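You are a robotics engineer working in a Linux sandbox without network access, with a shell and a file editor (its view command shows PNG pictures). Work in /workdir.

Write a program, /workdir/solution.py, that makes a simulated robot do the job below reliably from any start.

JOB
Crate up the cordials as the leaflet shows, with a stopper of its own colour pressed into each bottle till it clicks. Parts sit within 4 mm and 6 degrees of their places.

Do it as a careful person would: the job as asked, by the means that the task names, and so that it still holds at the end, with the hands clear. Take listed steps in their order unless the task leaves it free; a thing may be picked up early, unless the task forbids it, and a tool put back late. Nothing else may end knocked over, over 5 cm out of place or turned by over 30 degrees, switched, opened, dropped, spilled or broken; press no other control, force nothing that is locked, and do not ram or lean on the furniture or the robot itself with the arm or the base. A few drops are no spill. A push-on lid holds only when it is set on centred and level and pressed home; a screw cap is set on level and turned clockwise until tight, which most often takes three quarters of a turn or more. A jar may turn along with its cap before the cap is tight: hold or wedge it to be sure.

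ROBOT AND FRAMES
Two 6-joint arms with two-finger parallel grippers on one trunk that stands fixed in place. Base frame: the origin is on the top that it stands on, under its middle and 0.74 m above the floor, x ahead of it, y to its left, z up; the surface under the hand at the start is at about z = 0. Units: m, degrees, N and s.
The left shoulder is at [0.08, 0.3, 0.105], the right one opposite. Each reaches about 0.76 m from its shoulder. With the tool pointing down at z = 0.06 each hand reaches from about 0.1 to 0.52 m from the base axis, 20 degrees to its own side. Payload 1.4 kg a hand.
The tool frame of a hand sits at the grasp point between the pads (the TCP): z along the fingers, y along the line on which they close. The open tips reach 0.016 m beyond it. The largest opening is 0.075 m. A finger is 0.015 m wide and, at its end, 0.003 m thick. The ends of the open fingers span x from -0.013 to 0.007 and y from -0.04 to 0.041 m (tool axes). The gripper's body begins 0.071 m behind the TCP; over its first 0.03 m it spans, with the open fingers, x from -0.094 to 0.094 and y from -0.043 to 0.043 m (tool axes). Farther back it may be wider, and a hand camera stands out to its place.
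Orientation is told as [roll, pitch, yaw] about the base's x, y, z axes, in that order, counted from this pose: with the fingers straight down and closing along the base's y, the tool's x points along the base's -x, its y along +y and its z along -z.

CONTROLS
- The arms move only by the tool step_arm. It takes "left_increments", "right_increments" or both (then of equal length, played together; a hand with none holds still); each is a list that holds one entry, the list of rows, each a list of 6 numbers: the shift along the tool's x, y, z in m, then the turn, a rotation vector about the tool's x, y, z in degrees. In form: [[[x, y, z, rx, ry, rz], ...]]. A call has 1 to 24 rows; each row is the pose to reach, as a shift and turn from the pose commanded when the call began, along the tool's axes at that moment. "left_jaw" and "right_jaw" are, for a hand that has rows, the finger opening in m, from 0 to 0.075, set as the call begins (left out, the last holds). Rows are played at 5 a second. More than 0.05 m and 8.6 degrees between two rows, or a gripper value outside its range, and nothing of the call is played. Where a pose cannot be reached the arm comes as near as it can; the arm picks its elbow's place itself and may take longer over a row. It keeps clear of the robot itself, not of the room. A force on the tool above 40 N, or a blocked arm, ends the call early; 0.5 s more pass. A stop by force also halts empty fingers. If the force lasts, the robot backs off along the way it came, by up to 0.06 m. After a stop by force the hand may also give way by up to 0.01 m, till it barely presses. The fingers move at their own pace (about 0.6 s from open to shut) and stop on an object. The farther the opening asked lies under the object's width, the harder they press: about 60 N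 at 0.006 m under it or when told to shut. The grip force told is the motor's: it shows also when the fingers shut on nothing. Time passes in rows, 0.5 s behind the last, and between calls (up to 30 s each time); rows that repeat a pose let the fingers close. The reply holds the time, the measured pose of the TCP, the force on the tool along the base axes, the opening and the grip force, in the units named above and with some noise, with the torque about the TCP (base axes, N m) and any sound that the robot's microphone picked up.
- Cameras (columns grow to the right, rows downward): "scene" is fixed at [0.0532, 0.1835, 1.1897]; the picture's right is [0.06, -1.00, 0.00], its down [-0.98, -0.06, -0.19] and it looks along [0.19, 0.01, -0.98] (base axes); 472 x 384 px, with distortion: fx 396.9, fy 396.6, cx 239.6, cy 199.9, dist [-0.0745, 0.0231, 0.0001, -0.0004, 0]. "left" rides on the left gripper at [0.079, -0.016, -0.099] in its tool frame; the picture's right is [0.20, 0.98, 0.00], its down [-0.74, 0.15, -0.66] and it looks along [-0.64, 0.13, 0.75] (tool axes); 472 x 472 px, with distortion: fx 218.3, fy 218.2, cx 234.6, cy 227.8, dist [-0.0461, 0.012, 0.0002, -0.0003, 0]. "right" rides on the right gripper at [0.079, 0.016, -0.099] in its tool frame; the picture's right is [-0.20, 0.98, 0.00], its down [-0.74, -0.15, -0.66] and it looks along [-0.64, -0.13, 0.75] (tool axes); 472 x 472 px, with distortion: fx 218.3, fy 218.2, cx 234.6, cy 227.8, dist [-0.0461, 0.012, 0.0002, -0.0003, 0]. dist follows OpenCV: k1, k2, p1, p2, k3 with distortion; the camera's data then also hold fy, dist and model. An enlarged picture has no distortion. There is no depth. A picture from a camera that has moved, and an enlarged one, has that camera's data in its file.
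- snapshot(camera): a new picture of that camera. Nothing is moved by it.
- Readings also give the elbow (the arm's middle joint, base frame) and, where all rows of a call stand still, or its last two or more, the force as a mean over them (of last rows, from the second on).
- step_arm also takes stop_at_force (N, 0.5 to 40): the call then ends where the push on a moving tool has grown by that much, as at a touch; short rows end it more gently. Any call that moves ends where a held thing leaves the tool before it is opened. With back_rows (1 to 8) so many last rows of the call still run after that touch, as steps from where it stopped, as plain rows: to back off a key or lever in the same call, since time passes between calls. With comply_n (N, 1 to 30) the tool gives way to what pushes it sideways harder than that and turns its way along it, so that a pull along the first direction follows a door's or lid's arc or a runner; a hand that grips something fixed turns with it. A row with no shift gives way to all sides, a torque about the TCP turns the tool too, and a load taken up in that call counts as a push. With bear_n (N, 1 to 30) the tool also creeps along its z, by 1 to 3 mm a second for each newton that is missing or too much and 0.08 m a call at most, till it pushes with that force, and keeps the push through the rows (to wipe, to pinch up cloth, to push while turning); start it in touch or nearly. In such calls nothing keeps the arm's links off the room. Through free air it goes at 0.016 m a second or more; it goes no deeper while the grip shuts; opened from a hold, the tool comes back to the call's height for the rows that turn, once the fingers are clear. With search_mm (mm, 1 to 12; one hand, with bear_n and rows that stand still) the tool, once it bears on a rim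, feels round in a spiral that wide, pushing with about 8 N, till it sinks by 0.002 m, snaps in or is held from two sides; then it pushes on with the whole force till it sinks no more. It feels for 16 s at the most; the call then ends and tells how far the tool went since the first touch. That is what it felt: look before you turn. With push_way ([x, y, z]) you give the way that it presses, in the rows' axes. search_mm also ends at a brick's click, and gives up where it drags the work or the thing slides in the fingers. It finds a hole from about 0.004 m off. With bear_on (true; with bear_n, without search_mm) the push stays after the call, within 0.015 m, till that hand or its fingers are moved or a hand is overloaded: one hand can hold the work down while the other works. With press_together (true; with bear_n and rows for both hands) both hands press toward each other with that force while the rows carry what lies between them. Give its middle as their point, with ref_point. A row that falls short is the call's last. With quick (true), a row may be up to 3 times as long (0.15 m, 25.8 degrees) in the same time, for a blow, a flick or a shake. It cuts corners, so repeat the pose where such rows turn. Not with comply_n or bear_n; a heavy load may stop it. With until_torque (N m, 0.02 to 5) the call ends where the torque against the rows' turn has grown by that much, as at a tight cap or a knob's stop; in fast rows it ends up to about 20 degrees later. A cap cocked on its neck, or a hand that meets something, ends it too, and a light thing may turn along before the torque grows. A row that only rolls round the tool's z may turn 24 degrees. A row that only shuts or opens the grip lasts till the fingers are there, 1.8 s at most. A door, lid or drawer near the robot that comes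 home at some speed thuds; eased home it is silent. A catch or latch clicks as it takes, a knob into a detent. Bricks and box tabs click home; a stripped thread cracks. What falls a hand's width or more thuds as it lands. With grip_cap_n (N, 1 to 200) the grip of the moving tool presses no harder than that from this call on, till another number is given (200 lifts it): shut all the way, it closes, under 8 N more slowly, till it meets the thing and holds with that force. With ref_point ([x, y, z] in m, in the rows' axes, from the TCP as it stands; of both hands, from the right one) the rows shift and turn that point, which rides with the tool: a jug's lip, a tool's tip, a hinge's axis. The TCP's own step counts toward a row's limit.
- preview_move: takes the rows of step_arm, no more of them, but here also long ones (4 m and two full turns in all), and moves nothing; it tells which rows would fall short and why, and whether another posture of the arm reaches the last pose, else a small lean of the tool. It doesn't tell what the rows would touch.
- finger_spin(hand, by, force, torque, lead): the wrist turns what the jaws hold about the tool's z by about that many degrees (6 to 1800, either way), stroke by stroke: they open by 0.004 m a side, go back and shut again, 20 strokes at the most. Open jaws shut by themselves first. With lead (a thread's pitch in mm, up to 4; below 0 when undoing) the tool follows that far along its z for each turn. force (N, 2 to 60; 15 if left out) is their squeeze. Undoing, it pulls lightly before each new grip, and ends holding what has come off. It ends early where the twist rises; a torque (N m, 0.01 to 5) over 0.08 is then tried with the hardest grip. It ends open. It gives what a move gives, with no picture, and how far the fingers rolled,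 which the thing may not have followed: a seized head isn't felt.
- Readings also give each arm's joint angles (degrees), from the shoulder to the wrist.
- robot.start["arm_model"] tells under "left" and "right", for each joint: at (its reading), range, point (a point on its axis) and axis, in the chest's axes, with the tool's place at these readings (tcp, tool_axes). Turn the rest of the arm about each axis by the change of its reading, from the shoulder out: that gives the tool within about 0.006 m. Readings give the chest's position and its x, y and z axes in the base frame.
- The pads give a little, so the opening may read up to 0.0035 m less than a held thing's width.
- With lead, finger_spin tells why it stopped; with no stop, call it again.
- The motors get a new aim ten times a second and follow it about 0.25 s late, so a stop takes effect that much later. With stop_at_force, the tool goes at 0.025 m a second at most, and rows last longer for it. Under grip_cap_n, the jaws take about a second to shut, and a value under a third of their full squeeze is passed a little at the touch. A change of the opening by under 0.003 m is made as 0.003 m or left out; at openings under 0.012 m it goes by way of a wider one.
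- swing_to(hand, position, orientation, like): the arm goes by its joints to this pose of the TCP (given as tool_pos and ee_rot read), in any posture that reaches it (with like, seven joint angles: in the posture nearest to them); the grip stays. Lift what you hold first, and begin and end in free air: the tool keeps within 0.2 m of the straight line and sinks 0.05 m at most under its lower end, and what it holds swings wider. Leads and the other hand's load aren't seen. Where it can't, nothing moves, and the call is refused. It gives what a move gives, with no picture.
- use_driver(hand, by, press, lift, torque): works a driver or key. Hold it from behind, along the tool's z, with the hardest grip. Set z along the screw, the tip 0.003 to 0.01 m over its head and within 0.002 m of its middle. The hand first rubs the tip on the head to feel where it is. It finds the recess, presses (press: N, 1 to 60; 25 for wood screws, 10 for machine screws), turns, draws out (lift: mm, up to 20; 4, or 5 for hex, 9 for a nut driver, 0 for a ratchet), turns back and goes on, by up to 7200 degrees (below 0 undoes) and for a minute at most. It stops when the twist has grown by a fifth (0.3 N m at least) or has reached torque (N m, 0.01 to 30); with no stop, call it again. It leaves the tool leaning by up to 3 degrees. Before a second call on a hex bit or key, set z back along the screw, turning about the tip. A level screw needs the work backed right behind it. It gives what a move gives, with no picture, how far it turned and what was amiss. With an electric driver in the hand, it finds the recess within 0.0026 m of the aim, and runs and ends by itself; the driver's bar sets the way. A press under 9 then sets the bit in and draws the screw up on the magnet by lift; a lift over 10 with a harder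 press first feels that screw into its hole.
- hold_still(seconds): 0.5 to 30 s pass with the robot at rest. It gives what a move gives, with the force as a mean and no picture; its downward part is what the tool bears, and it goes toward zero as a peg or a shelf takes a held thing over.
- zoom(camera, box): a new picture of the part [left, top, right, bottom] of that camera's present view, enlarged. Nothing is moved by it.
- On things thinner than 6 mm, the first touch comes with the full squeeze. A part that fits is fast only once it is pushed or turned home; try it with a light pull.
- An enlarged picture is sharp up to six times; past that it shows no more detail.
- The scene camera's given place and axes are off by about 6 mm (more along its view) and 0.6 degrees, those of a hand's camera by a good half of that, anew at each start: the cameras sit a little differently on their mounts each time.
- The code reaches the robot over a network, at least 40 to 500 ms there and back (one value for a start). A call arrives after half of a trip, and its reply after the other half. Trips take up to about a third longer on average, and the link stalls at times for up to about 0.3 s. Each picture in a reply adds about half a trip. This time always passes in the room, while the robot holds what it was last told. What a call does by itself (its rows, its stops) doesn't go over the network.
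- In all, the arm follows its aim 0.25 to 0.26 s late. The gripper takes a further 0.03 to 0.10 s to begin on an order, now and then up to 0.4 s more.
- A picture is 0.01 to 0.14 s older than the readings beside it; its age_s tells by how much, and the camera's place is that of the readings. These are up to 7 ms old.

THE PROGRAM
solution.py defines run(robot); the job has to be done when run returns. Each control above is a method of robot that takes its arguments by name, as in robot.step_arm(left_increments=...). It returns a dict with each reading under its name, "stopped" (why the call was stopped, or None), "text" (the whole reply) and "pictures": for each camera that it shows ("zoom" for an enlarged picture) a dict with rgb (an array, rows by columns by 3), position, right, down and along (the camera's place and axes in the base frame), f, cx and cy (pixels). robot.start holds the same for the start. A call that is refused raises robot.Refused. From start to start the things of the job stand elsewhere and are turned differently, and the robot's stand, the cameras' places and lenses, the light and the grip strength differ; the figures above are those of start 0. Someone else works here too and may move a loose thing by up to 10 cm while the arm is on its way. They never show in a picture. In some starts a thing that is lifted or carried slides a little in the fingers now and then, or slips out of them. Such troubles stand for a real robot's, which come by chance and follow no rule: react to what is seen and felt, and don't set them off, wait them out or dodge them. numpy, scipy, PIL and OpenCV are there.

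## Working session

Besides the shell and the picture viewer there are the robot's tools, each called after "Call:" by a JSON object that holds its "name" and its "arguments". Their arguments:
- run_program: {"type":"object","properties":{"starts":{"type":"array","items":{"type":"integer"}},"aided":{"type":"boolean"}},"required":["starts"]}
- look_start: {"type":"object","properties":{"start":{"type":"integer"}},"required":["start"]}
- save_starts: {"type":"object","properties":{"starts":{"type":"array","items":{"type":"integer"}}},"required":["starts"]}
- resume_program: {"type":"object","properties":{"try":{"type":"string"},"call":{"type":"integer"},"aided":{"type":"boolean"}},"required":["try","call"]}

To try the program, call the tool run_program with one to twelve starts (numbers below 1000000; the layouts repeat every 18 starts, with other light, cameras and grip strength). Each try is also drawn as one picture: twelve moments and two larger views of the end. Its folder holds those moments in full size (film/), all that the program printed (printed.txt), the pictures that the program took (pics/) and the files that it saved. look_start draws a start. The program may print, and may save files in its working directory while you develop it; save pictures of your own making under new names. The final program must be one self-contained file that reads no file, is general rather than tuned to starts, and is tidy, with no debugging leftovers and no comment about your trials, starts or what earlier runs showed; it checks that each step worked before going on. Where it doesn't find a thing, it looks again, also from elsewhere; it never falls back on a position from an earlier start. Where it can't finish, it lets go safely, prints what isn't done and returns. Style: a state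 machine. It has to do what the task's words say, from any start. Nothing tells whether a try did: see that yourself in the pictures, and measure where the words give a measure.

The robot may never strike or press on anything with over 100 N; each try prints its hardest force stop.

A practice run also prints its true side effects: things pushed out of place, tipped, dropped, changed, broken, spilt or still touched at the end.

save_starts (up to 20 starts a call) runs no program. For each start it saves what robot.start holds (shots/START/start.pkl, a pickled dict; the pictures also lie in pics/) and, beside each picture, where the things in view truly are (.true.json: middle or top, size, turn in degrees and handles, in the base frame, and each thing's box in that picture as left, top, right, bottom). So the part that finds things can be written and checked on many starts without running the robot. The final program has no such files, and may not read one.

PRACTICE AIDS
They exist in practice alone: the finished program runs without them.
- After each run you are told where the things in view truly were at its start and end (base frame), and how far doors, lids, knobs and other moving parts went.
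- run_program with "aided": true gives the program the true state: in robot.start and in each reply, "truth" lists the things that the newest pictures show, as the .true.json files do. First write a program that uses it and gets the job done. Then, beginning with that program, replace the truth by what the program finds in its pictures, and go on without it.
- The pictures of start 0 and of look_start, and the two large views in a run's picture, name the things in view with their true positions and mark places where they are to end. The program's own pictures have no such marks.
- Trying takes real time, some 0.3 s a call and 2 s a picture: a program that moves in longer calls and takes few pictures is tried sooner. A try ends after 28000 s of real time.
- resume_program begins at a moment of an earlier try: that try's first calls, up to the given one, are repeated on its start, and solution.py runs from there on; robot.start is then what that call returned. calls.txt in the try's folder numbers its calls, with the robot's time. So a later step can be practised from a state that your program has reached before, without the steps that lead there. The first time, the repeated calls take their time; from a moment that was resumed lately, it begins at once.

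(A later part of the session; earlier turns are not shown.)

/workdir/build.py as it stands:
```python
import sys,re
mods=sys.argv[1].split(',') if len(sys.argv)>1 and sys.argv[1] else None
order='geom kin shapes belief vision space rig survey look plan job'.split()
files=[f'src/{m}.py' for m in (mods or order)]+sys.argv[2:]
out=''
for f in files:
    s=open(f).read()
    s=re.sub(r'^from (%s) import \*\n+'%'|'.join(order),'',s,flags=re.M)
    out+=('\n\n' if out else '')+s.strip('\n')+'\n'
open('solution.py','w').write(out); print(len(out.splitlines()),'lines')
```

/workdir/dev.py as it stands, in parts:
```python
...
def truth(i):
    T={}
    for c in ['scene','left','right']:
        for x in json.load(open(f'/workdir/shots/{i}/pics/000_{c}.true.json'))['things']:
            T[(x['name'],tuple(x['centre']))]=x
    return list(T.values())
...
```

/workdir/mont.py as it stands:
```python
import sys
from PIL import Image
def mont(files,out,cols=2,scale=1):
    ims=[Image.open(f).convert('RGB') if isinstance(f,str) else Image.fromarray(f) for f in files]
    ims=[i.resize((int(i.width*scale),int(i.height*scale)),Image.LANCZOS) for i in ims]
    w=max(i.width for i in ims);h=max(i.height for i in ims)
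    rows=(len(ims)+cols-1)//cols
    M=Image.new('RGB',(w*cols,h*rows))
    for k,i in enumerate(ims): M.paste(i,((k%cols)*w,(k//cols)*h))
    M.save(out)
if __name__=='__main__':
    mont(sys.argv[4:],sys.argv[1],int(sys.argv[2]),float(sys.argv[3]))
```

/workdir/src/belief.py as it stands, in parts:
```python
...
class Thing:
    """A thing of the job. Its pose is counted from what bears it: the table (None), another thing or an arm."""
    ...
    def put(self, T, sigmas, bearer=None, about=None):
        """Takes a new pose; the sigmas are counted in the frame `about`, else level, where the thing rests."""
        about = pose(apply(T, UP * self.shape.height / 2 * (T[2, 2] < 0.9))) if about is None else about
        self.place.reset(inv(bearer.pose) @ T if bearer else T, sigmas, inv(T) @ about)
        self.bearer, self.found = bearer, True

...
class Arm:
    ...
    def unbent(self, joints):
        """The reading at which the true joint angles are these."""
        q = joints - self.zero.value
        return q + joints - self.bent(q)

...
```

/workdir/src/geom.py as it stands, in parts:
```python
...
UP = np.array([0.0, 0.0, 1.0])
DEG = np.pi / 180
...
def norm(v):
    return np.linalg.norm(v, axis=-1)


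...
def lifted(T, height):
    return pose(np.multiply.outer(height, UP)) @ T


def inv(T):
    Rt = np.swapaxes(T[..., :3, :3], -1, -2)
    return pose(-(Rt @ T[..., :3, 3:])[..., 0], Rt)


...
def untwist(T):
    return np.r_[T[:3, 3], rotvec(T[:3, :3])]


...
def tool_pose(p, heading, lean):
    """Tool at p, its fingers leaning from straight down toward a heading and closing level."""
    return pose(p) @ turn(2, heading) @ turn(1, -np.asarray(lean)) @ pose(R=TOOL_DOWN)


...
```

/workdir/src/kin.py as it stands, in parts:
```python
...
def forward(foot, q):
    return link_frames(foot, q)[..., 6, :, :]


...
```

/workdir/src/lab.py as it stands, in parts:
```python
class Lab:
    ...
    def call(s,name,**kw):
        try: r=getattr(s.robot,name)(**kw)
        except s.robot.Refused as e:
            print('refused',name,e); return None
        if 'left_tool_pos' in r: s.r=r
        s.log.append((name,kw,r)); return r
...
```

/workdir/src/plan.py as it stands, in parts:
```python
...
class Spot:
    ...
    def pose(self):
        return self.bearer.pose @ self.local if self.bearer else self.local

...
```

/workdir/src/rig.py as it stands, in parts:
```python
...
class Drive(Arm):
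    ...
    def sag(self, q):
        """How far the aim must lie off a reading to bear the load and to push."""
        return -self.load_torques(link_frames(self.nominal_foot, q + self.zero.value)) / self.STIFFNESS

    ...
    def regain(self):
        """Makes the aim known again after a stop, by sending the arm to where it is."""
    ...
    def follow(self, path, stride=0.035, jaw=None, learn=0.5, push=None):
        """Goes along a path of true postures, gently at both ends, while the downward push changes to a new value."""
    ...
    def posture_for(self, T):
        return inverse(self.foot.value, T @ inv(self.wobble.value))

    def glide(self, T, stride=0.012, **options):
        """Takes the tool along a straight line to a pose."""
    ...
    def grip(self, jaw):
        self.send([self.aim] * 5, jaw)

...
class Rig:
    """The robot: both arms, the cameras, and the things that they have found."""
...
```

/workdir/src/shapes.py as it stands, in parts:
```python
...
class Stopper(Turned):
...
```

```bash
cd /workdir && ./lg 019_start37 612 828 | grep -v "fit scene 0\|fit right 0\|fit left 0\|fit scene\|fit right" | cut -c1-150 | awk 'NR<6 || NR>12' | head -150
```

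```text
 612 fit left bottle n113 s0.53 err[-3.8 5.5 -1.1] tilt 0.4/0
 612 CHOOSE
 612 APPROACH plum stopper [ 157.6 -275.7 14.4] left lean 52 [ 0. 0. 27.7] price 8.6 to [587.5 47.7 152.3]
 613 go right [-28. -34. 4. -24. -9. 29.] miss [-1. -0.3 -2.1]
 616 go left [-70. 47. -65. -31. -49. -57.] miss [4.1 0.7 1.2]
 626 glide l miss [-0.2 1. -4.7] push 0.0 F [-1. 5. -2.] jaw 51.6 tilt 0.7
 627 glide l miss [ 0.2 0.2 -1. ] push 0.0 F [ 4. -6. 1.] jaw 51.6 tilt 0.3
 627 GRASP
 628 LIFT
 629 glide l miss [-0.5 -1.4 4.9] h -120.4 push 0.0 F [-2. 3. 0.] jaw 28.5 tilt 0.8
 631 fit left stopper n81 s0.58 err[-4.6 0.8 -0.8] tilt 2.5/1 miss [-433.1 -324.5 -121.6]
 632 CARRY
 635 go left [-26. 37. -41. -45. 3. 3.] miss [-2.9 -2. 5.4]
 635 ALIGN
 638 fit left stopper n80 s0.64 err[-2.2 6.7 1. ] tilt 3.4/0 | bottle n57 s0.27 err[-4.2 8.7 -6.9] tilt 1.6/0 miss [-1.2 -4.5 38.4]
 639 glide l miss [ 2.7 -2.1 -2.3] h 18.7 push 0.0 F [-3. 1. -2.] jaw 28.5 tilt 0.4
 640 glide l miss [-0.8 -0.5 0.9] h 21.9 push 0.0 F [-0. -0. -2.] jaw 28.5 tilt 0.2
 641 glide l miss [-1.1 0.8 3.6] h 24.6 push 0.0 F [ 6. -4. 3.] jaw 28.5 tilt 0.3
 642 glide l miss [-0.5 0.8 3. ] h 24.0 push 0.0 F [-5. 2. -2.] jaw 28.5 tilt 0.4
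 643 glide l miss [0.7 0.9 0.1] h 21.1 push 0.0 F [-5. 3. -3.] jaw 28.5 tilt 0.2
 645 fit left stopper n81 s0.61 err[-1.8 5.3 0.1] tilt 2.6/2 | bottle n61 s0.35 err[-5.2 8.6 -7.1] tilt 1.6/0 miss [ 1.9 0.2 21.7]
 646 glide l miss [ 2.1 -0.2 1.1] h 22.1 push 0.0 F [ 6. -3. 3.] jaw 28.5 tilt 0.6
 647 glide l miss [0. 0.9 0.5] h 21.5 push 0.0 F [-4. 2. -3.] jaw 28.5 tilt 0.2
 648 glide l miss [0. 0.9 0.5] h 21.5 push 0.0 F [-5. 1. -3.] jaw 28.5 tilt 0.2
 649 glide l miss [-0. 0.8 0.9] h 21.9 push 0.0 F [-4. 2. -2.] jaw 28.5 tilt 0.2
 650 glide l miss [ 0. -0.9 0.5] h 21.5 push 0.0 F [-6. 3. -4.] jaw 28.5 tilt 0.4
 650 LOWER
 651 glide l miss [ 1.4 -1.3 5.7] h 22.2 push 0.0 F [ 9. -4. 6.] jaw 28.5 tilt 1.0
 652 glide l miss [ 1.7 -1.9 5.4] h 20.6 push 1.0 F [-4. 2. 1.] jaw 28.5 tilt 1.1
 653 glide l miss [-1.6 -0.5 -2.4] h 23.2 push 0.0 F [-5. 3. -4.] jaw 28.5 tilt 0.5
 654 glide l miss [ 1.4 -0.8 -0.9] h 24.7 push 0.0 F [ 2. -2. 4.] jaw 28.5 tilt 0.2
 655 glide l miss [-2. 1.4 -3.4] h 22.2 push 0.0 F [ 5. -3. 3.] jaw 28.5 tilt 0.6
 656 glide l miss [-0.2 0.1 1.3] h 26.9 push 0.0 F [-6. 3. -4.] jaw 28.5 tilt 0.1
 657 glide l miss [ 0.8 -0.1 3.9] h 21.9 push 0.0 F [ 5. -3. 3.] jaw 28.5 tilt 0.6
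 658 glide l miss [ 2.4 -0.6 8.2] h 21.2 push 0.0 F [ 6. -2. 4.] jaw 28.5 tilt 1.3
 659 glide l miss [ 2.2 -0.3 6.6] h 20.8 push 2.5 F [-6. 2. 1.] jaw 28.5 tilt 1.0
 660 glide l miss [ 0.2 2.7 -3.8] h 22.0 push 0.0 F [-5. 3. -4.] jaw 28.5 tilt 0.6
 661 glide l miss [0.3 0.8 1.5] h 27.3 push 0.0 F [-3. 2. -4.] jaw 28.5 tilt 0.1
 662 glide l miss [-0.1 0. -0.9] h 24.9 push 0.0 F [ 4. -2. 2.] jaw 28.5 tilt 0.1
 663 glide l miss [ 0.5 -0.2 3.4] h 21.4 push 0.0 F [ 5. -1. 3.] jaw 28.5 tilt 0.5
 664 glide l miss [ 1.9 -1.2 7.9] h 20.9 push 0.0 F [ 4. -2. 3.] jaw 28.5 tilt 1.4
 665 glide l miss [ 2.2 -1.6 6.4] h 20.3 push 4.0 F [-1. -0. 5.] jaw 28.5 tilt 1.2
 666 glide l miss [-0.2 -3.7 -4. ] h 21.3 push 0.0 F [-2. -0. 0.] jaw 28.5 tilt 0.5
 667 glide l miss [-0.1 -2.7 -3.6] h 21.7 push 0.0 F [ 6. -4. 3.] jaw 28.5 tilt 0.5
 668 glide l miss [-1.9 0.7 -3.5] h 21.9 push 0.0 F [-2. 1. -2.] jaw 28.5 tilt 0.6
 669 glide l miss [-0.4 0.6 -0.1] h 25.2 push 0.0 F [-6. 3. -3.] jaw 28.5 tilt 0.1
 670 glide l miss [2.5 1.2 3.9] h 21.9 push 0.0 F [ 6. -3. 4.] jaw 28.5 tilt 0.7
 671 glide l miss [ 3.9 -0.2 8.4] h 21.4 push 0.0 F [ 6. -2. 5.] jaw 28.5 tilt 1.6
 672 glide l miss [ 0.5 3.3 -3.6] h 22.8 push 0.0 F [-0. 1. -1.] jaw 28.5 tilt 0.8
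 673 glide l miss [-0.3 1.1 -4.5] h 21.9 push 0.0 F [ 3. -1. 1.] jaw 28.5 tilt 0.7
 674 glide l miss [ 0.9 -0.3 3.2] h 29.6 push 0.0 F [-3. 2. -2.] jaw 28.5 tilt 0.4
 675 glide l miss [-0.6 1.1 -4.7] h 21.7 push 0.0 F [-3. 2. -4.] jaw 28.5 tilt 0.5
 676 glide l miss [-2.1 1.3 -3.6] h 22.8 push 0.0 F [-1. 1. -1.] jaw 28.5 tilt 0.7
 677 glide l miss [ 1.5 -2.7 2. ] h 28.4 push 0.0 F [-1. 0. -0.] jaw 28.5 tilt 0.4
 678 glide l miss [ 0.3 -1.4 3.8] h 21.8 push 0.0 F [ 4. -3. 4.] jaw 28.5 tilt 0.8
 679 glide l miss [ 2.6 -1.6 7.3] h 20.3 push 0.0 F [-0. 0. 3.] jaw 28.5 tilt 1.2
 680 glide l miss [-1.2 0.3 -1.2] h 24.0 push 0.0 F [-6. 3. -5.] jaw 28.5 tilt 0.3
 681 glide l miss [-1. 0.9 -1.6] h 23.7 push 0.0 F [-5. 2. -2.] jaw 28.5 tilt 0.3
 682 glide l miss [-1. 0.9 0.1] h 25.3 push 0.0 F [-5. 3. -4.] jaw 28.5 tilt 0.4
 683 glide l miss [-1.2 0.1 -3.2] h 22.0 push 0.0 F [ 6. -2. 3.] jaw 28.5 tilt 0.4
 684 glide l miss [0.2 0.1 2. ] h 27.2 push 0.0 F [-6. 4. -4.] jaw 28.5 tilt 0.1
 685 glide l miss [1.8 0.8 3.6] h 21.6 push 0.0 F [ 5. -2. 4.] jaw 28.5 tilt 0.5
 686 glide l miss [ 4.4 -1.3 3.7] h 16.7 push 0.0 F [ 1. -0. 0.] jaw 28.5 tilt 1.3
 687 glide l miss [ 3.9 -1.5 3.5] h 11.5 push 0.0 F [ 4. -2. 2.] jaw 28.5 tilt 1.2
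 688 glide l miss [ 4.6 -2.1 6.4] h 9.4 push 0.0 F [ 6. -3. 3.] jaw 28.5 tilt 1.7
 689 glide l miss [ 2.3 -1.6 1.3] h 15.7 push 0.0 F [-3. 1. -0.] jaw 28.5 tilt 0.7
 690 glide l miss [ 2.5 -1.8 0.9] h 15.3 push 0.0 F [ 0. -2. 0.] jaw 28.5 tilt 0.7
 691 glide l miss [ 0.7 -0.5 1.2] h 15.6 push 0.0 F [-5. 2. -4.] jaw 28.5 tilt 0.3
 692 glide l miss [ 2.1 -0.9 0.2] h 10.8 push 0.0 F [ 6. -4. 3.] jaw 28.5 tilt 0.6
 693 glide l miss [ 3.9 -2. 6.3] h 9.3 push 0.0 F [ 4. -2. 4.] jaw 28.5 tilt 1.6
 694 glide l miss [1. 1.1 0.1] h 14.4 push 0.0 F [-3. 2. -2.] jaw 28.5 tilt 0.1
 695 glide l miss [1.1 0.8 0.2] h 14.5 push 0.0 F [-4. 4. -3.] jaw 28.5 tilt 0.0
 696 glide l miss [ 1.4 0.5 -2.7] h 11.6 push 0.0 F [ 7. -2. 3.] jaw 28.5 tilt 0.1
 697 glide l miss [-1.6 1. -2.4] h 11.9 push 0.0 F [-2. 1. -4.] jaw 28.5 tilt 0.5
 698 glide l miss [ 1.3 -0.6 -0.5] h 13.9 push 0.0 F [-3. 2. -3.] jaw 28.5 tilt 0.3
 699 glide l miss [-0.5 0.7 0.7] h 15.0 push 0.0 F [-4. 3. -4.] jaw 28.5 tilt 0.3
 700 glide l miss [ 0.9 -0.1 1.6] h 11.6 push 0.0 F [ 6. -3. 2.] jaw 28.5 tilt 0.3
 701 glide l miss [ 3.8 -1.6 6.3] h 9.3 push 0.0 F [ 6. -3. 3.] jaw 28.5 tilt 1.4
 702 glide l miss [-1.1 -4.2 4.2] h 18.5 push 0.0 F [ 2. -1. 1.] jaw 28.5 tilt 0.6
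 703 glide l miss [-0.5 -1.6 0.3] h 14.6 push 0.0 F [-6. 2. -3.] jaw 28.5 tilt 0.2
 704 glide l miss [-0.6 -1.6 1.3] h 15.6 push 0.0 F [-5. 1. -3.] jaw 28.5 tilt 0.2
 705 glide l miss [-0.3 -1.5 1.4] h 15.7 push 0.0 F [-1. 1. -1.] jaw 28.5 tilt 0.3
 706 glide l miss [-0.5 -0.9 -3. ] h 11.3 push 0.0 F [-6. 1. -3.] jaw 28.5 tilt 0.3
 707 glide l miss [ 0.3 -0.4 -1.1] h 13.2 push 0.0 F [-1. 0. -3.] jaw 28.5 tilt 0.1
 708 glide l miss [ 1.2 -0.5 3.5] h 11.7 push 0.0 F [ 6. -3. 2.] jaw 28.5 tilt 0.3
 709 glide l miss [ 2.8 -1.1 6.7] h 9.7 push 0.0 F [ 6. -3. 3.] jaw 28.5 tilt 1.0
 710 glide l miss [2.7 1.8 2.7] h 17.4 push 0.0 F [-5. 2. -3.] jaw 28.5 tilt 0.6
 711 glide l miss [2.4 1.4 2.6] h 17.3 push 0.0 F [ 3. -1. 3.] jaw 28.5 tilt 0.5
 712 glide l miss [1.5 0.3 2.8] h 17.5 push 0.0 F [ 4. -2. 2.] jaw 28.5 tilt 0.5
 713 glide l miss [1.4 0.2 3.1] h 17.8 push 0.0 F [ 5. -2. 2.] jaw 28.5 tilt 0.5
 714 glide l miss [ 0.4 -0.4 2.5] h 17.2 push 0.0 F [ 0. 1. -1.] jaw 28.5 tilt 0.7
 715 glide l miss [ 0.5 -0.4 2.2] h 16.9 push 0.0 F [-5. 2. -3.] jaw 28.5 tilt 0.5
 716 glide l miss [ 2.7 -2.1 -2.6] h 9.3 push 0.0 F [ 2. -1. 3.] jaw 28.5 tilt 0.5
 717 glide l miss [ 1.9 -1.9 3.2] h 9.5 push 0.0 F [ 2. -2. 2.] jaw 28.5 tilt 0.8
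 718 glide l miss [ 3.4 -1.8 7.6] h 8.9 push 0.0 F [ 4. -2. 3.] jaw 28.5 tilt 1.3
 719 glide l miss [-1.3 0.4 -4.1] h 9.8 push 0.0 F [-6. 3. -5.] jaw 28.5 tilt 0.8
 720 glide l miss [-1.1 0.4 -3. ] h 10.9 push 0.0 F [ 4. -2. -0.] jaw 28.5 tilt 0.7
 721 glide l miss [-0.7 0.3 -3.2] h 10.7 push 0.0 F [ 5. -3. 2.] jaw 28.5 tilt 0.6
 722 glide l miss [-0.9 0.4 -3.3] h 10.6 push 0.0 F [-1. 0. -2.] jaw 28.5 tilt 0.6
 723 glide l miss [-0.9 -0.3 -3.1] h 10.8 push 0.0 F [ 1. -0. -1.] jaw 28.5 tilt 0.4
 724 glide l miss [-0.7 0.5 1.9] h 15.8 push 0.0 F [-1. 0. -3.] jaw 28.5 tilt 0.0
 725 glide l miss [0. 0.4 1.3] h 12.1 push 0.0 F [ 3. -3. 1.] jaw 28.5 tilt 0.1
 726 glide l miss [1.8 0.1 6.1] h 9.1 push 0.0 F [ 4. -1. 2.] jaw 28.2 tilt 0.8
 727 glide l miss [ 2.2 -1.3 4.8] h 6.9 push 5.0 F [-4. 2. 5.] jaw 28.5 tilt 1.0
 728 glide l miss [ 2. -1.3 11.7] h 8.8 push 0.0 F [ 4. -3. 4.] jaw 28.5 tilt 1.7
 729 glide l miss [ 1.2 -0.8 6.1] h 8.0 push 5.0 F [-5. 2. 3.] jaw 28.5 tilt 0.7
 730 glide l miss [-0.3 -2.9 1.8] h 14.8 push 0.0 F [-1. -0. -2.] jaw 28.2 tilt 0.5
 731 glide l miss [ 0.1 -2.4 1.9] h 14.8 push 0.0 F [ 5. -4. 2.] jaw 28.2 tilt 0.5
 732 glide l miss [ 0.2 -2. 1.7] h 14.7 push 0.0 F [ 5. -4. 3.] jaw 28.2 tilt 0.4
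 733 glide l miss [ 0.3 -1.8 1.3] h 14.2 push 0.0 F [ 6. -3. 2.] jaw 28.5 tilt 0.4
 734 glide l miss [-0.1 -1.4 0.9] h 13.8 push 0.0 F [ 6. -4. 3.] jaw 28.2 tilt 0.5
 735 glide l miss [ 0.8 -0.9 1. ] h 14.0 push 0.0 F [-4. 1. -3.] jaw 28.2 tilt 0.2
 736 glide l miss [ 1.8 -0.2 1.1] h 10.1 push 0.0 F [ 7. -4. 2.] jaw 28.2 tilt 0.3
 737 glide l miss [ 2.6 -0.6 6.3] h 9.3 push 0.0 F [ 5. -3. 4.] jaw 28.5 tilt 1.0
 738 glide l miss [ 1.1 3.2 -3.9] h 10.4 push 0.0 F [-5. 1. -4.] jaw 28.5 tilt 0.7
 739 glide l miss [ 1.1 2.3 -3. ] h 11.3 push 0.0 F [ 5. -3. 2.] jaw 28.5 tilt 0.4
 740 glide l miss [-0.4 1.8 -0.3] h 14.0 push 0.0 F [ 6. -2. 1.] jaw 28.5 tilt 0.4
 741 glide l miss [ 0. 0.9 -1.4] h 12.9 push 0.0 F [ 6. -3. 2.] jaw 28.5 tilt 0.4
 742 glide l miss [-0. 0.9 -1.4] h 12.9 push 0.0 F [ 5. -2. 2.] jaw 28.5 tilt 0.4
 743 glide l miss [-0.2 0.4 -1.6] h 12.7 push 0.0 F [ 6. -2. 2.] jaw 28.5 tilt 0.1
 743 TROUBLE the plum stopper does not go into its place
 743 RECOVER
 743 LIFT
 744 glide l miss [-3. 1.2 0.3] h 27.3 push 0.0 F [-6. 2. -4.] jaw 28.5 tilt 0.5
 746 fit left stopper n80 s0.63 err[-1.5 5.1 0.1] tilt 2.4/3 | bottle n56 s0.28 err[-0.1 7.2 -6.9] tilt 1.9/1 miss [-3.6 -0.7 27.5]
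 747 CARRY
 748 go left [-28. 39. -46. -41. 11. 12.] miss [-2.5 3. 1.1]
 748 ALIGN
 751 fit left stopper n72 s0.65 err[-1.4 6. 0.3] tilt 1.6/3 | bottle n46 s0.28 err[-0.1 6.9 -6.8] tilt 1.9/1 miss [-2.7 3.9 33.6]
 751 BETTER plum bottle [-1.5 -1.2 5.4 -0.4 1. -0. ] err[-0.3 6.3 -6.4] tilt 2.1/1
 751 fit left stopper n72 s0.65 err[-1.4 6. 0.2] tilt 1.6/3 | bottle n51 s0.53 err[-1.3 6.2 -0.9] tilt 1.2/1 miss [-2.3 4.4 27.6]
 752 glide l miss [-0.9 1.8 -5.2] h 15.8 push 0.0 F [ 6. -3. 5.] jaw 28.2 tilt 1.0
 753 glide l miss [-3.5 1.7 -3.9] h 17.1 push 0.0 F [ 2. -1. 0.] jaw 28.2 tilt 1.0
 754 glide l miss [ 0.2 -0.2 6.3] h 27.3 push 0.0 F [-4. 3. -3.] jaw 28.2 tilt 0.8
 755 glide l miss [-2.8 0.6 -1.5] h 19.5 push 0.0 F [ 2. -2. 3.] jaw 28.2 tilt 0.5
 756 glide l miss [-1.4 -0.7 1.2] h 22.2 push 0.0 F [-6. 3. -4.] jaw 28.2 tilt 0.2
 758 fit left stopper n78 s0.64 err[-1.1 7.1 -0.2] tilt 1.8/3 | bottle n55 s0.49 err[-2.7 7. -0.6] tilt 0.6/0 miss [-3.2 -1. 22. ]
 759 glide l miss [-0.1 -1.8 1.5] h 22.5 push 0.0 F [-6. 2. -3.] jaw 28.2 tilt 0.4
 760 glide l miss [0.3 0.3 0.3] h 21.3 push 0.0 F [-4. 2. -1.] jaw 28.5 tilt 0.2
 762 fit left stopper n79 s0.65 err[-1.2 6.3 0.7] tilt 1.2/4 | bottle n54 s0.50 err[-1.9 6.4 -0. ] tilt 0.7/0 miss [-0.2 1.2 20.2]
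 763 glide l miss [0.6 1.1 1.1] h 22.1 push 0.0 F [-9. 5. -6.] jaw 28.2 tilt 0.2
 764 glide l miss [0.9 1.3 1.9] h 22.9 push 0.0 F [ 1. -1. 1.] jaw 28.2 tilt 0.2
 765 glide l miss [ 0.2 1.6 -5.9] h 15.1 push 0.0 F [ 6. -2. 3.] jaw 28.2 tilt 0.7
 766 glide l miss [-1.4 0.7 7.6] h 28.6 push 0.0 F [ 7. -5. 5.] jaw 28.2 tilt 0.5
 767 glide l miss [ 1. -0.3 -2.3] h 18.7 push 0.0 F [-3. 2. -2.] jaw 28.2 tilt 0.1
 767 LOWER
 768 glide l miss [ 1.1 -0.2 -1.4] h 12.3 push 0.0 F [ 6. -3. 4.] jaw 28.5 tilt 0.3
 769 glide l miss [ 2. -0.7 0.8] h 9.5 push 0.0 F [-0. 1. -2.] jaw 28.2 tilt 0.7
 770 glide l miss [ 2.6 -0.4 1. ] h 4.0 push 0.0 F [ 6. -3. 3.] jaw 28.5 tilt 0.6
 771 glide l miss [ 2.4 -0.4 4.4] h 2.4 push 0.0 F [ 4. -2. 2.] jaw 28.2 tilt 1.1
```

```bash
cd /workdir && ./py -c "
from dev import *
for x in truth(0): print(x['name'],np.round(x['centre'],3))
" | sort; cat src/geom.py | sed -n 1,134p | grep -A4 "^def tool_pose\|^def lifted\|^def flat_pose\|^def twist\|^def untwist"
```

```text
apple cordial bottle [ 0.272 -0.002  0.083]
apple cordial bottle [0.1   0.021 0.083]
cordial crate [0.383 0.271 0.037]
long divider [0.428 0.452 0.055]
pink stopper [ 0.201 -0.06   0.015]
pink stopper [0.393 0.102 0.015]
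plum cordial bottle [ 0.214 -0.163  0.083]
plum cordial bottle [ 0.392 -0.018  0.083]
purple stopper [ 0.453 -0.163  0.015]
purple stopper [0.163 0.24  0.015]
rhubarb cordial bottle [ 0.593 -0.038  0.083]
rhubarb cordial bottle [0.47  0.134 0.083]
short divider [0.328 0.458 0.055]
short divider [0.378 0.455 0.055]
yellow stopper [0.488 0.398 0.015]
yellow stopper [0.577 0.251 0.015]
def flat_pose(x, y, yaw=0.0, z=0.0):
    return pose(np.stack(np.broadcast_arrays(x, y, z), -1)) @ turn(2, yaw)


def lifted(T, height):
    return pose(np.multiply.outer(height, UP)) @ T


def inv(T):
--
def twist(x):
    """Pose of a small motion (shift, rotation vector)."""
    return pose(x[:3], rot(x[3:]))


def untwist(T):
    return np.r_[T[:3, 3], rotvec(T[:3, :3])]


def adjoint(T):
--
def tool_pose(p, heading, lean):
    """Tool at p, its fingers leaning from straight down toward a heading and closing level."""
    return pose(p) @ turn(2, heading) @ turn(1, -np.asarray(lean)) @ pose(R=TOOL_DOWN)
```

```bash
cd /workdir && cat > tmp/exp_block.py <<'E'
def run(robot):
    np.set_printoptions(precision=1, suppress=True, linewidth=200)
    rig = Rig(robot); arm = rig.arms['right']
    load = Thing(rig.belief, 'stopper', Stopper('plum'), 'plum'); load.put(arm.pose, 0, arm)
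    def to(T): arm.follow(np.array([arm.joints, arm.posture_for(T)]), 0.04, learn=0, push=0)
    def raw(pushes, q0, **opt):
        rows = []
        for p in pushes:
            arm.push = p; a = q0 + arm.sag(q0)
            rows.append(untwist(inv(forward(arm.nominal_foot, arm.aim)) @ forward(arm.nominal_foot, a)))
        t0 = raw.t
        r = rig.call('step_arm', right_increments=[[[float(v) for v in np.r_[w[:3], w[3:] / DEG]] for w in rows]], **opt)
        arm.aim = a; raw.t = r['time_s']
        dev = (forward(arm.nominal_foot, a) - forward(arm.nominal_foot, arm.reading))[:3, 3] * 1e3
        print('   ', pushes[-1], 'dt %.1f' % (raw.t - t0), 'F', np.array(r['right_ft_force']), 'dq', (a - arm.reading) / DEG, 'dev %.0f' % norm(dev), 'pos', np.array(r['right_tool_pos']) * 1e3, (r['stopped'] or '')[:60])
        return r['stopped']
    raw.t = 0
    arm.grip(0.0)
    for r_, lean in ((0.58, 44), (0.62, 55), (0.5, 30)):
        h = -20 * DEG; p = np.array([0.06 + r_ * np.cos(h), -0.3 + r_ * np.sin(h), 0.05])
        to(tool_pose(p + UP * 0.05, h, lean * DEG)); to(tool_pose(p, h, lean * DEG))
        z = 0.05
        while True:
            z -= 0.004; T = tool_pose([*p[:2], z], h, lean * DEG); arm.glide(T, learn=0, push=0)
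            if arm.pose[2, 3] - z > 0.007 or z < -0.05: break
        Tc = tool_pose([*p[:2], arm.pose[2, 3]], h, lean * DEG)
        for mode in 'ABCDEFG':
            arm.load = None; arm.push = 0
            arm.glide(lifted(Tc, 0.012), learn=0, push=0); arm.glide(lifted(Tc, -0.002), learn=0, push=0)
            arm.load = load; q0 = arm.unbent(arm.posture_for(Tc)); print(r_, lean, mode, q0 / DEG)
            stop = raw([3, 5, 5], q0)
            if mode == 'A':
                for f in range(8, 35, 2): stop = stop or raw([f - 0.6, f, f], q0)
            if mode == 'B': stop = raw(list(range(7, 35, 3)) + [34] * 2, q0)
            if mode == 'C':
                for f in range(7, 35, 3): stop = stop or raw([f], q0)
            if mode == 'D':
                for f in range(8, 35, 4): stop = stop or raw([f - 2, f, f], q0, stop_at_force=40)
            if mode == 'E':
                for f in range(8, 35, 4): stop = stop or raw([f - 2, f, f], q0, comply_n=30)
            if mode == 'F':
                way = forward(arm.nominal_foot, arm.aim)[2, :3] * -1
                for f in range(8, 31, 4):
                    way = forward(arm.nominal_foot, arm.aim)[2, :3] * -1
                    stop = stop or raw([f - 2, f, f], q0, bear_n=f, push_way=[float(v) for v in way])
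            if mode == 'G': stop = raw([11, 17, 23, 29, 34, 34], q0, quick=True)
            if not stop and mode not in 'EF':
                raw(list(np.linspace(arm.push, 0, 13)[1:]), q0)
            arm.load = None; arm.regain()
        arm.glide(lifted(Tc, 0.08), learn=0, push=0)
E
./py build.py geom,kin,shapes,belief,vision,space,rig tmp/exp_block.py
```

```text
1321 lines
```

Call:
{"name": "run_program", "arguments": {"starts": [0], "aided": true}}

```text
start 0: the program ran to its end; ended at 333 s after 225 calls; force stops 0; side effects: none; picture: runs/020_start0/film.png
truly, at the start (base frame, m): cordial crate middle [0.383, 0.271, 0.037], turned 179.0 degrees; long divider middle [0.428, 0.452, 0.055], turned -93.0 degrees; short divider middle [0.328, 0.458, 0.055], turned -93.0 degrees; short divider middle [0.378, 0.455, 0.055], turned -93.0 degrees; plum cordial bottle middle [0.214, -0.163, 0.083], turned -20.0 degrees; apple cordial bottle middle [0.1, 0.021, 0.083], turned -135.0 degrees; rhubarb cordial bottle middle [0.593, -0.038, 0.083], turned 143.0 degrees; rhubarb cordial bottle middle [0.47, 0.134, 0.083], turned 7.0 degrees; apple cordial bottle middle [0.272, -0.002, 0.083], turned -7.0 degrees; plum cordial bottle middle [0.392, -0.018, 0.083], turned -65.0 degrees; purple stopper middle [0.453, -0.163, 0.015], turned 54.0 degrees; yellow stopper middle [0.577, 0.251, 0.015], turned 136.0 degrees; pink stopper middle [0.201, -0.06, 0.015], turned 162.0 degrees; pink stopper middle [0.393, 0.102, 0.015], turned 147.0 degrees; yellow stopper middle [0.488, 0.398, 0.015], turned 92.0 degrees; purple stopper middle [0.163, 0.24, 0.015], turned -171.0 degrees
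truly, at the end (base frame, m): cordial crate middle [0.383, 0.271, 0.037], turned 179.0 degrees; long divider middle [0.428, 0.452, 0.055], turned -93.0 degrees; short divider middle [0.328, 0.458, 0.055], turned -93.0 degrees; short divider middle [0.378, 0.455, 0.055], turned -93.0 degrees; plum cordial bottle middle [0.214, -0.163, 0.083], turned -20.0 degrees; apple cordial bottle middle [0.1, 0.021, 0.083], turned -135.0 degrees; rhubarb cordial bottle middle [0.593, -0.038, 0.083], turned 143.0 degrees; rhubarb cordial bottle middle [0.47, 0.134, 0.083], turned 7.0 degrees; apple cordial bottle middle [0.272, -0.002, 0.083], turned -7.0 degrees; plum cordial bottle middle [0.392, -0.018, 0.083], turned -65.0 degrees; purple stopper middle [0.453, -0.163, 0.015], turned 54.0 degrees; yellow stopper middle [0.577, 0.251, 0.015], turned 136.0 degrees; pink stopper middle [0.201, -0.06, 0.015], turned 162.0 degrees; pink stopper middle [0.393, 0.102, 0.015], turned 147.0 degrees; yellow stopper middle [0.488, 0.398, 0.015], turned 92.0 degrees; purple stopper middle [0.163, 0.24, 0.015], turned -171.0 degrees
 -38.9] 
    20 dt 1.7 F [ 2.9 -6.  15. ] dq [ 1.3  5.7  3.7  9.4  2.2 -0.3] dev 105 pos [ 516.5 -483.8  -40.8] 
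    24 dt 1.8 F [ 1.5 -4.5 18.1] dq [ 1.4  6.8  4.6 11.1  2.2 -0.4] dev 125 pos [ 513.9 -483.5  -43.5] 
    28 dt 1.8 F [ 0.9 -5.8 22.5] dq [ 1.4  7.9  5.8 12.8  2.1 -0.7] dev 146 pos [ 512.9 -483.5  -45.1] 
    32 dt 2.2 F [-0.9  0.9  6.3] dq [ 1.4  9.8  7.3 15.7  2.2 -0.8] dev 179 pos [ 519.7 -486.4  -37.4] stopped in row 3 (right hand): the arm was blocked (hand on 
0.5 30 E [-19.9  39.7  -2.  -69.2   0.1  -0.1]
    5 dt 5.8 F [ 1.  -1.7  4.4] dq [ 0.4  1.6  1.2  2.3  0.4 -0.2] dev 31 pos [ 534.4 -475.9  -23. ] 
    8 dt 1.2 F [-0.3 -1.4  5.6] dq [ 0.5  2.5  1.7  3.8  0.8 -0.2] dev 47 pos [ 531.3 -477.2  -26. ] 
    12 dt 1.1 F [ 1.4 -3.6  7.7] dq [ 0.9  3.3  2.5  5.4  1.3 -0.3] dev 65 pos [ 525.2 -480.6  -32.5] 
    16 dt 1.2 F [ 2.3 -5.2 10.2] dq [ 1.3  4.1  3.2  6.9  2.1 -0.3] dev 82 pos [ 518.  -483.8  -39.7] 
    20 dt 1.2 F [ 4.  -5.3 15.3] dq [ 1.4  5.5  4.   9.1  2.1 -0.4] dev 105 pos [ 516.8 -484.   -40.7] 
    24 dt 1.2 F [ 1.9 -4.3 18.7] dq [ 1.4  6.7  4.7 11.   2.2 -0.4] dev 125 pos [ 514.4 -483.4  -43.4] 
    28 dt 1.2 F [ 5.1 -6.7 22.2] dq [ 1.4  8.   5.6 13.3  2.1 -0.4] dev 147 pos [ 513.9 -483.8  -44.6] 
    32 dt 1.7 F [-1.3  0.2  6. ] dq [ 1.4 10.   7.  16.2  2.2 -0.5] dev 180 pos [ 520.3 -486.3  -36.9] stopped in row 3 (right hand): the arm was blocked (hand on 
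0.5 30 F [-19.9  39.7  -2.  -69.2   0.1  -0.1]
    5 dt 5.7 F [ 0.6 -0.3  3.9] dq [ 0.2  1.9  1.   2.4  0.4 -0.2] dev 31 pos [ 534.5 -474.7  -22. ] 
    8 dt 1.2 F [-0.6 -2.4  7.3] dq [ 0.6  2.4  1.4  4.2  0.9 -0.3] dev 46 pos [ 530.6 -478.5  -28. ] 
    12 dt 1.2 F [-1.8 -3.4 10. ] dq [ 1.1  3.   1.5  7.2  2.  -0.4] dev 64 pos [ 525.  -484.3  -37.5] 
    16 dt 1.2 F [ 0.  -4.2 16.9] dq [ 1.2  4.1  2.6  9.2  2.1 -0.4] dev 86 pos [ 523.3 -484.9  -40.3] 
    20 dt 1.2 F [-1.8 -4.  21. ] dq [ 1.2  5.3  3.6 11.   2.  -0.6] dev 107 pos [ 521.3 -484.8  -42.4] 
    24 dt 1.2 F [-1.  -3.9 25.6] dq [ 1.3  6.2  4.7 12.6  2.  -0.9] dev 128 pos [ 519.4 -484.3  -46.1] 
    28 dt 1.2 F [ 1.  -5.9 28.4] dq [ 1.3  7.   5.8 14.6  1.9 -1. ] dev 147 pos [ 517.7 -484.   -50.9] 
0.5 30 G [-19.9  39.7  -2.  -69.2   0.1  -0.1]
    5 dt 6.1 F [ 1.7 -2.1  4.2] dq [ 0.2  1.7  1.   2.9  0.5 -0.2] dev 32 pos [ 535.7 -475.4  -22.6] 
    34 dt 2.2 F [-1.6  1.   6. ] dq [ 1.4 10.6  7.6 17.2  2.  -0.4] dev 191 pos [ 520.4 -486.1  -37.2] stopped in row 6 (right hand): the arm was blocked (hand on
```

```bash
cd /workdir && cut -c1-175 runs/020_start0/printed.txt | sed 's/  */ /g' | awk '/^0\.[56]/ || /stopped/ || /^ ?(5|20|28|34|32|31) /' | head -120
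```

```text
0.58 44 A [-20.1 44.6 -13.1 -77.3 -0.1 0.1]
 5 dt 31.0 F [0.2 1. 1.5] dq [ 0. 0.8 0.5 0.5 -0.3 0.1] dev 13 pos [ 592.7 -494. -9.1] 
 20 dt 1.2 F [ 9. -3.1 16.4] dq [ 0.1 6. 3.9 8.6 -0.1 0.2] dev 110 pos [ 568.9 -486.8 -32.5] 
 28 dt 1.3 F [11.4 -5.8 24.2] dq [ 0.5 8.6 6.1 11.3 0.1 1.1] dev 152 pos [ 550.2 -483.8 -45.2] 
 32 dt 1.6 F [ 1. -2.3 6.7] dq [ 0.5 10.7 7.7 15.4 -0.1 1.3] dev 192 pos [ 556.7 -485.7 -37.3] stopped in row 3 (right hand): the arm was blocked (hand on 
0.58 44 B [-19.9 44.6 -13.1 -77.3 0. 0.1]
 5 dt 6.8 F [ 2.8 -0.9 1.1] dq [ 0.1 0.9 0.3 0.8 -0.5 0. ] dev 14 pos [ 593.9 -492.1 -9.1] 
 34 dt 3.2 F [2. 0.3 7.4] dq [ 0.6 11.5 8.4 17. 0.3 1. ] dev 206 pos [ 556.9 -485.9 -37.2] stopped in row 12 (right hand): the arm was blocked (hand on
0.58 44 C [-19.9 44.6 -13.1 -77.3 -0.1 0.1]
 5 dt 7.0 F [ 0. -0.5 6.9] dq [ 0.1 2.1 2.2 3.5 -0.1 0.2] dev 50 pos [ 613. -500.3 20.7] 
 13 dt 1.3 F [1.1 1. 0.8] dq [ 0.1 5.9 3.5 12.5 0.1 0.1] dev 128 pos [ 616.5 -502.6 25.2] stopped in row 1 (right hand): the arm was blocked (hand on 
0.58 44 D [-19.9 44.6 -13.1 -77.3 -0.1 0.1]
 5 dt 5.4 F [-3.3 1.1 6.2] dq [0. 2.5 1.2 4.3 0.2 0.1] dev 49 pos [ 611.8 -500.2 20.9] 
 16 dt 2.7 F [0.7 0.1 1.2] dq [ 0. 7.2 4.3 14.4 0.2 0.1] dev 150 pos [ 614.2 -501.4 23.6] stopped in row 3 (right hand): the arm was blocked (hand on 
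0.58 44 E [-20. 44.6 -13.1 -77.3 -0. -0. ]
 5 dt 5.5 F [-2.9 0.7 6.6] dq [ 0.1 2.4 1.6 3.8 0.1 -0. ] dev 49 pos [ 611.3 -502. 20.8] 
 16 dt 1.7 F [ 0.4 -0.1 1.1] dq [ 0. 7. 4.5 14.3 0.2 -0. ] dev 151 pos [ 614.4 -502.3 23.7] stopped in row 3 (right hand): the arm was blocked (hand on 
0.58 44 F [-20. 44.6 -13.1 -77.3 0. -0. ]
 5 dt 5.1 F [ 5.3 -2.4 6.3] dq [ 0. 2.4 1.5 4.2 0.1 -0. ] dev 50 pos [ 612.4 -501.6 21.1] 
 16 dt 1.7 F [-1.3 0.5 0.9] dq [-0. 7.1 4.1 14.7 0.2 -0. ] dev 150 pos [ 614.2 -501.5 22.8] stopped in row 3 (right hand): the arm was blocked (hand on 
0.58 44 G [-20. 44.6 -13.1 -77.3 0. 0. ]
 5 dt 5.3 F [ 1.1 -0.6 6.2] dq [-0.1 2.3 1.7 3.9 0.1 0. ] dev 50 pos [ 612.7 -500.4 20.9] 
 34 dt 1.9 F [-10.1 4.3 7.3] dq [ 0. 14.8 8.3 30.7 0.2 0. ] dev 287 pos [ 612.1 -501.8 20.6] stopped in row 6 (right hand): the arm was blocked (hand on 
0.62 55 A [-19.9 47.1 -12.8 -91. 0.1 0.1]
 5 dt 29.6 F [-0.9 0.1 4.4] dq [0.1 2.2 1.4 4.3 0.1 0. ] dev 51 pos [ 645.9 -513.1 25.3] 
 12 dt 1.7 F [-0.3 0. 0.8] dq [ 0.1 5.2 3.9 10.4 -0.2 0.1] dev 124 pos [ 643.9 -511.9 23.4] stopped in row 3 (right hand): the arm was blocked (hand on 
0.62 55 B [-19.9 47.1 -12.8 -91. 0. 0. ]
 5 dt 5.2 F [ 3. -2. 4.4] dq [ 0. 2. 1.8 4.7 0. -0. ] dev 53 pos [ 648.4 -513.5 26.4] 
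 34 dt 2.6 F [-10.2 4.2 9. ] dq [ 0.2 15.9 8.5 34.7 0.1 0.2] dev 324 pos [ 637.4 -512. 20.5] stopped in row 11 (right hand): the arm was blocked (hand on
0.62 55 C [-19.9 47.1 -12.8 -91. -0. -0.1]
 5 dt 5.2 F [ 4.8 -2.2 5.7] dq [0.1 2.2 1.3 4.9 0.1 0.1] dev 53 pos [ 647.2 -513.7 26.3] 
 13 dt 1.3 F [-0.7 0. 3.2] dq [ 0.2 6. 3.6 13.3 0. 0.2] dev 139 pos [ 646. -514.2 27. ] stopped in row 1 (right hand): the arm was blocked (hand on 
0.62 55 D [-20. 47.1 -12.8 -91. 0.1 0.1]
 5 dt 5.3 F [-2.1 0.4 4.6] dq [0. 2.3 1.2 4.3 0.1 0.2] dev 50 pos [ 645. -513.4 24.8] 
 16 dt 3.0 F [-1.3 0.3 3.8] dq [ 0.1 7.5 4.2 15.1 0.1 0.3] dev 164 pos [ 641.4 -512.5 23.3] stopped in row 3 (right hand): the arm was blocked (hand on 
0.62 55 E [-20.1 47.1 -12.8 -91. -0. 0.1]
 5 dt 5.4 F [ 0.2 -0.1 5.6] dq [-0. 2.4 1. 4.9 0. 0.1] dev 52 pos [ 645.7 -514.8 26. ] 
 12 dt 1.7 F [1.3 0.1 0.8] dq [ 0. 5.5 3.5 10.8 -0.1 0.2] dev 124 pos [ 642.8 -513.4 24.1] stopped in row 3 (right hand): the arm was blocked (hand on 
0.62 55 F [-19.9 47.1 -12.8 -91. 0.1 -0. ]
 5 dt 5.3 F [ 1.8 -1.2 6.7] dq [0.2 2.1 1.5 4.1 0. 0. ] dev 51 pos [ 645.6 -514. 24.9] 
 12 dt 1.7 F [-0.6 -0.4 2.7] dq [ 0.2 5.2 4. 11.1 0. 0.1] dev 127 pos [ 645.6 -513.8 25.4] stopped in row 3 (right hand): the arm was blocked (hand on 
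0.62 55 G [-19.9 47.1 -12.8 -91. 0.1 -0. ]
 5 dt 5.2 F [ 0.7 -0.8 5.3] dq [0.1 2.1 1.5 4.8 0. 0. ] dev 53 pos [ 647.5 -513.7 26.4] 
 34 dt 1.8 F [-15. 5.7 6.2] dq [ 0.4 16.2 7.9 34.8 0.1 0.2] dev 323 pos [ 635.2 -513.1 20.1] stopped in row 6 (right hand): the arm was blocked (hand on 
0.5 30 A [-20. 39.7 -2. -69.2 0.1 0.1]
 5 dt 45.0 F [-1.2 -0.1 4.3] dq [ 0.2 1.9 0.7 3.2 0.6 -0. ] dev 33 pos [ 535.9 -476.1 -21.6] 
 20 dt 1.2 F [ 1.8 -4.1 15.9] dq [ 1.3 5.6 3.8 9.3 2.1 -0.3] dev 105 pos [ 516.8 -484.2 -40.8] 
 28 dt 1.2 F [ 2.3 -5.1 22.3] dq [ 1.3 8.1 5.5 13.3 2.1 -0.4] dev 147 pos [ 513.2 -483.5 -44.8] 
 30 dt 1.7 F [0.2 0.2 5.2] dq [ 1.4 9.3 6.6 15. 2.1 -0.5] dev 168 pos [ 519.9 -486.6 -36.8] stopped in row 3 (right hand): the arm was blocked (hand on 
0.5 30 B [-19.9 39.7 -2. -69.2 0.1 -0.1]
 5 dt 5.7 F [ 1.2 -1.6 4.3] dq [ 0.2 1.6 1. 2.8 0.6 -0.2] dev 31 pos [ 535.5 -475.8 -23.3] 
 34 dt 3.5 F [-1.5 1.3 5.6] dq [ 1.3 10.7 7.3 17.8 2.4 -0.5] dev 192 pos [ 521.3 -486.7 -37.1] stopped in row 12 (right hand): the arm was blocked (hand on
0.5 30 C [-19.9 39.7 -2. -69.2 0.1 -0.1]
 5 dt 6.0 F [-0.5 -1.6 3.9] dq [ 0.3 1.8 1. 2.7 0.3 -0. ] dev 32 pos [ 535.4 -475. -22.5] 
 28 dt 0.8 F [ 6.9 -6.5 23.1] dq [ 1.3 8. 5.7 13.4 2.4 -0.2] dev 148 pos [ 514.4 -483.9 -44.4] 
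 31 dt 1.2 F [ 0.6 -0.6 4.7] dq [ 1.3 9.6 6.8 15.7 2.4 -0.3] dev 175 pos [ 520.8 -486.4 -36.7] stopped in row 1 (right hand): the arm was blocked (hand on 
0.5 30 D [-19.9 39.7 -2. -69.2 0.1 -0.1]
 5 dt 5.6 F [ 2.7 -1.4 4.2] dq [ 0.2 1.9 1. 2.7 0.4 -0.2] dev 32 pos [ 535.5 -475.2 -21.7] 
 20 dt 1.7 F [ 2.9 -6. 15. ] dq [ 1.3 5.7 3.7 9.4 2.2 -0.3] dev 105 pos [ 516.5 -483.8 -40.8] 
 28 dt 1.8 F [ 0.9 -5.8 22.5] dq [ 1.4 7.9 5.8 12.8 2.1 -0.7] dev 146 pos [ 512.9 -483.5 -45.1] 
 32 dt 2.2 F [-0.9 0.9 6.3] dq [ 1.4 9.8 7.3 15.7 2.2 -0.8] dev 179 pos [ 519.7 -486.4 -37.4] stopped in row 3 (right hand): the arm was blocked (hand on 
0.5 30 E [-19.9 39.7 -2. -69.2 0.1 -0.1]
 5 dt 5.8 F [ 1. -1.7 4.4] dq [ 0.4 1.6 1.2 2.3 0.4 -0.2] dev 31 pos [ 534.4 -475.9 -23. ] 
 20 dt 1.2 F [ 4. -5.3 15.3] dq [ 1.4 5.5 4. 9.1 2.1 -0.4] dev 105 pos [ 516.8 -484. -40.7] 
 28 dt 1.2 F [ 5.1 -6.7 22.2] dq [ 1.4 8. 5.6 13.3 2.1 -0.4] dev 147 pos [ 513.9 -483.8 -44.6] 
 32 dt 1.7 F [-1.3 0.2 6. ] dq [ 1.4 10. 7. 16.2 2.2 -0.5] dev 180 pos [ 520.3 -486.3 -36.9] stopped in row 3 (right hand): the arm was blocked (hand on 
0.5 30 F [-19.9 39.7 -2. -69.2 0.1 -0.1]
 5 dt 5.7 F [ 0.6 -0.3 3.9] dq [ 0.2 1.9 1. 2.4 0.4 -0.2] dev 31 pos [ 534.5 -474.7 -22. ] 
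 20 dt 1.2 F [-1.8 -4. 21. ] dq [ 1.2 5.3 3.6 11. 2. -0.6] dev 107 pos [ 521.3 -484.8 -42.4] 
 28 dt 1.2 F [ 1. -5.9 28.4] dq [ 1.3 7. 5.8 14.6 1.9 -1. ] dev 147 pos [ 517.7 -484. -50.9] 
0.5 30 G [-19.9 39.7 -2. -69.2 0.1 -0.1]
 5 dt 6.1 F [ 1.7 -2.1 4.2] dq [ 0.2 1.7 1. 2.9 0.5 -0.2] dev 32 pos [ 535.7 -475.4 -22.6] 
 34 dt 2.2 F [-1.6 1. 6. ] dq [ 1.4 10.6 7.6 17.2 2. -0.4] dev 191 pos [ 520.4 -486.1 -37.2] stopped in row 6 (right hand): the arm was blocked (hand on 
```

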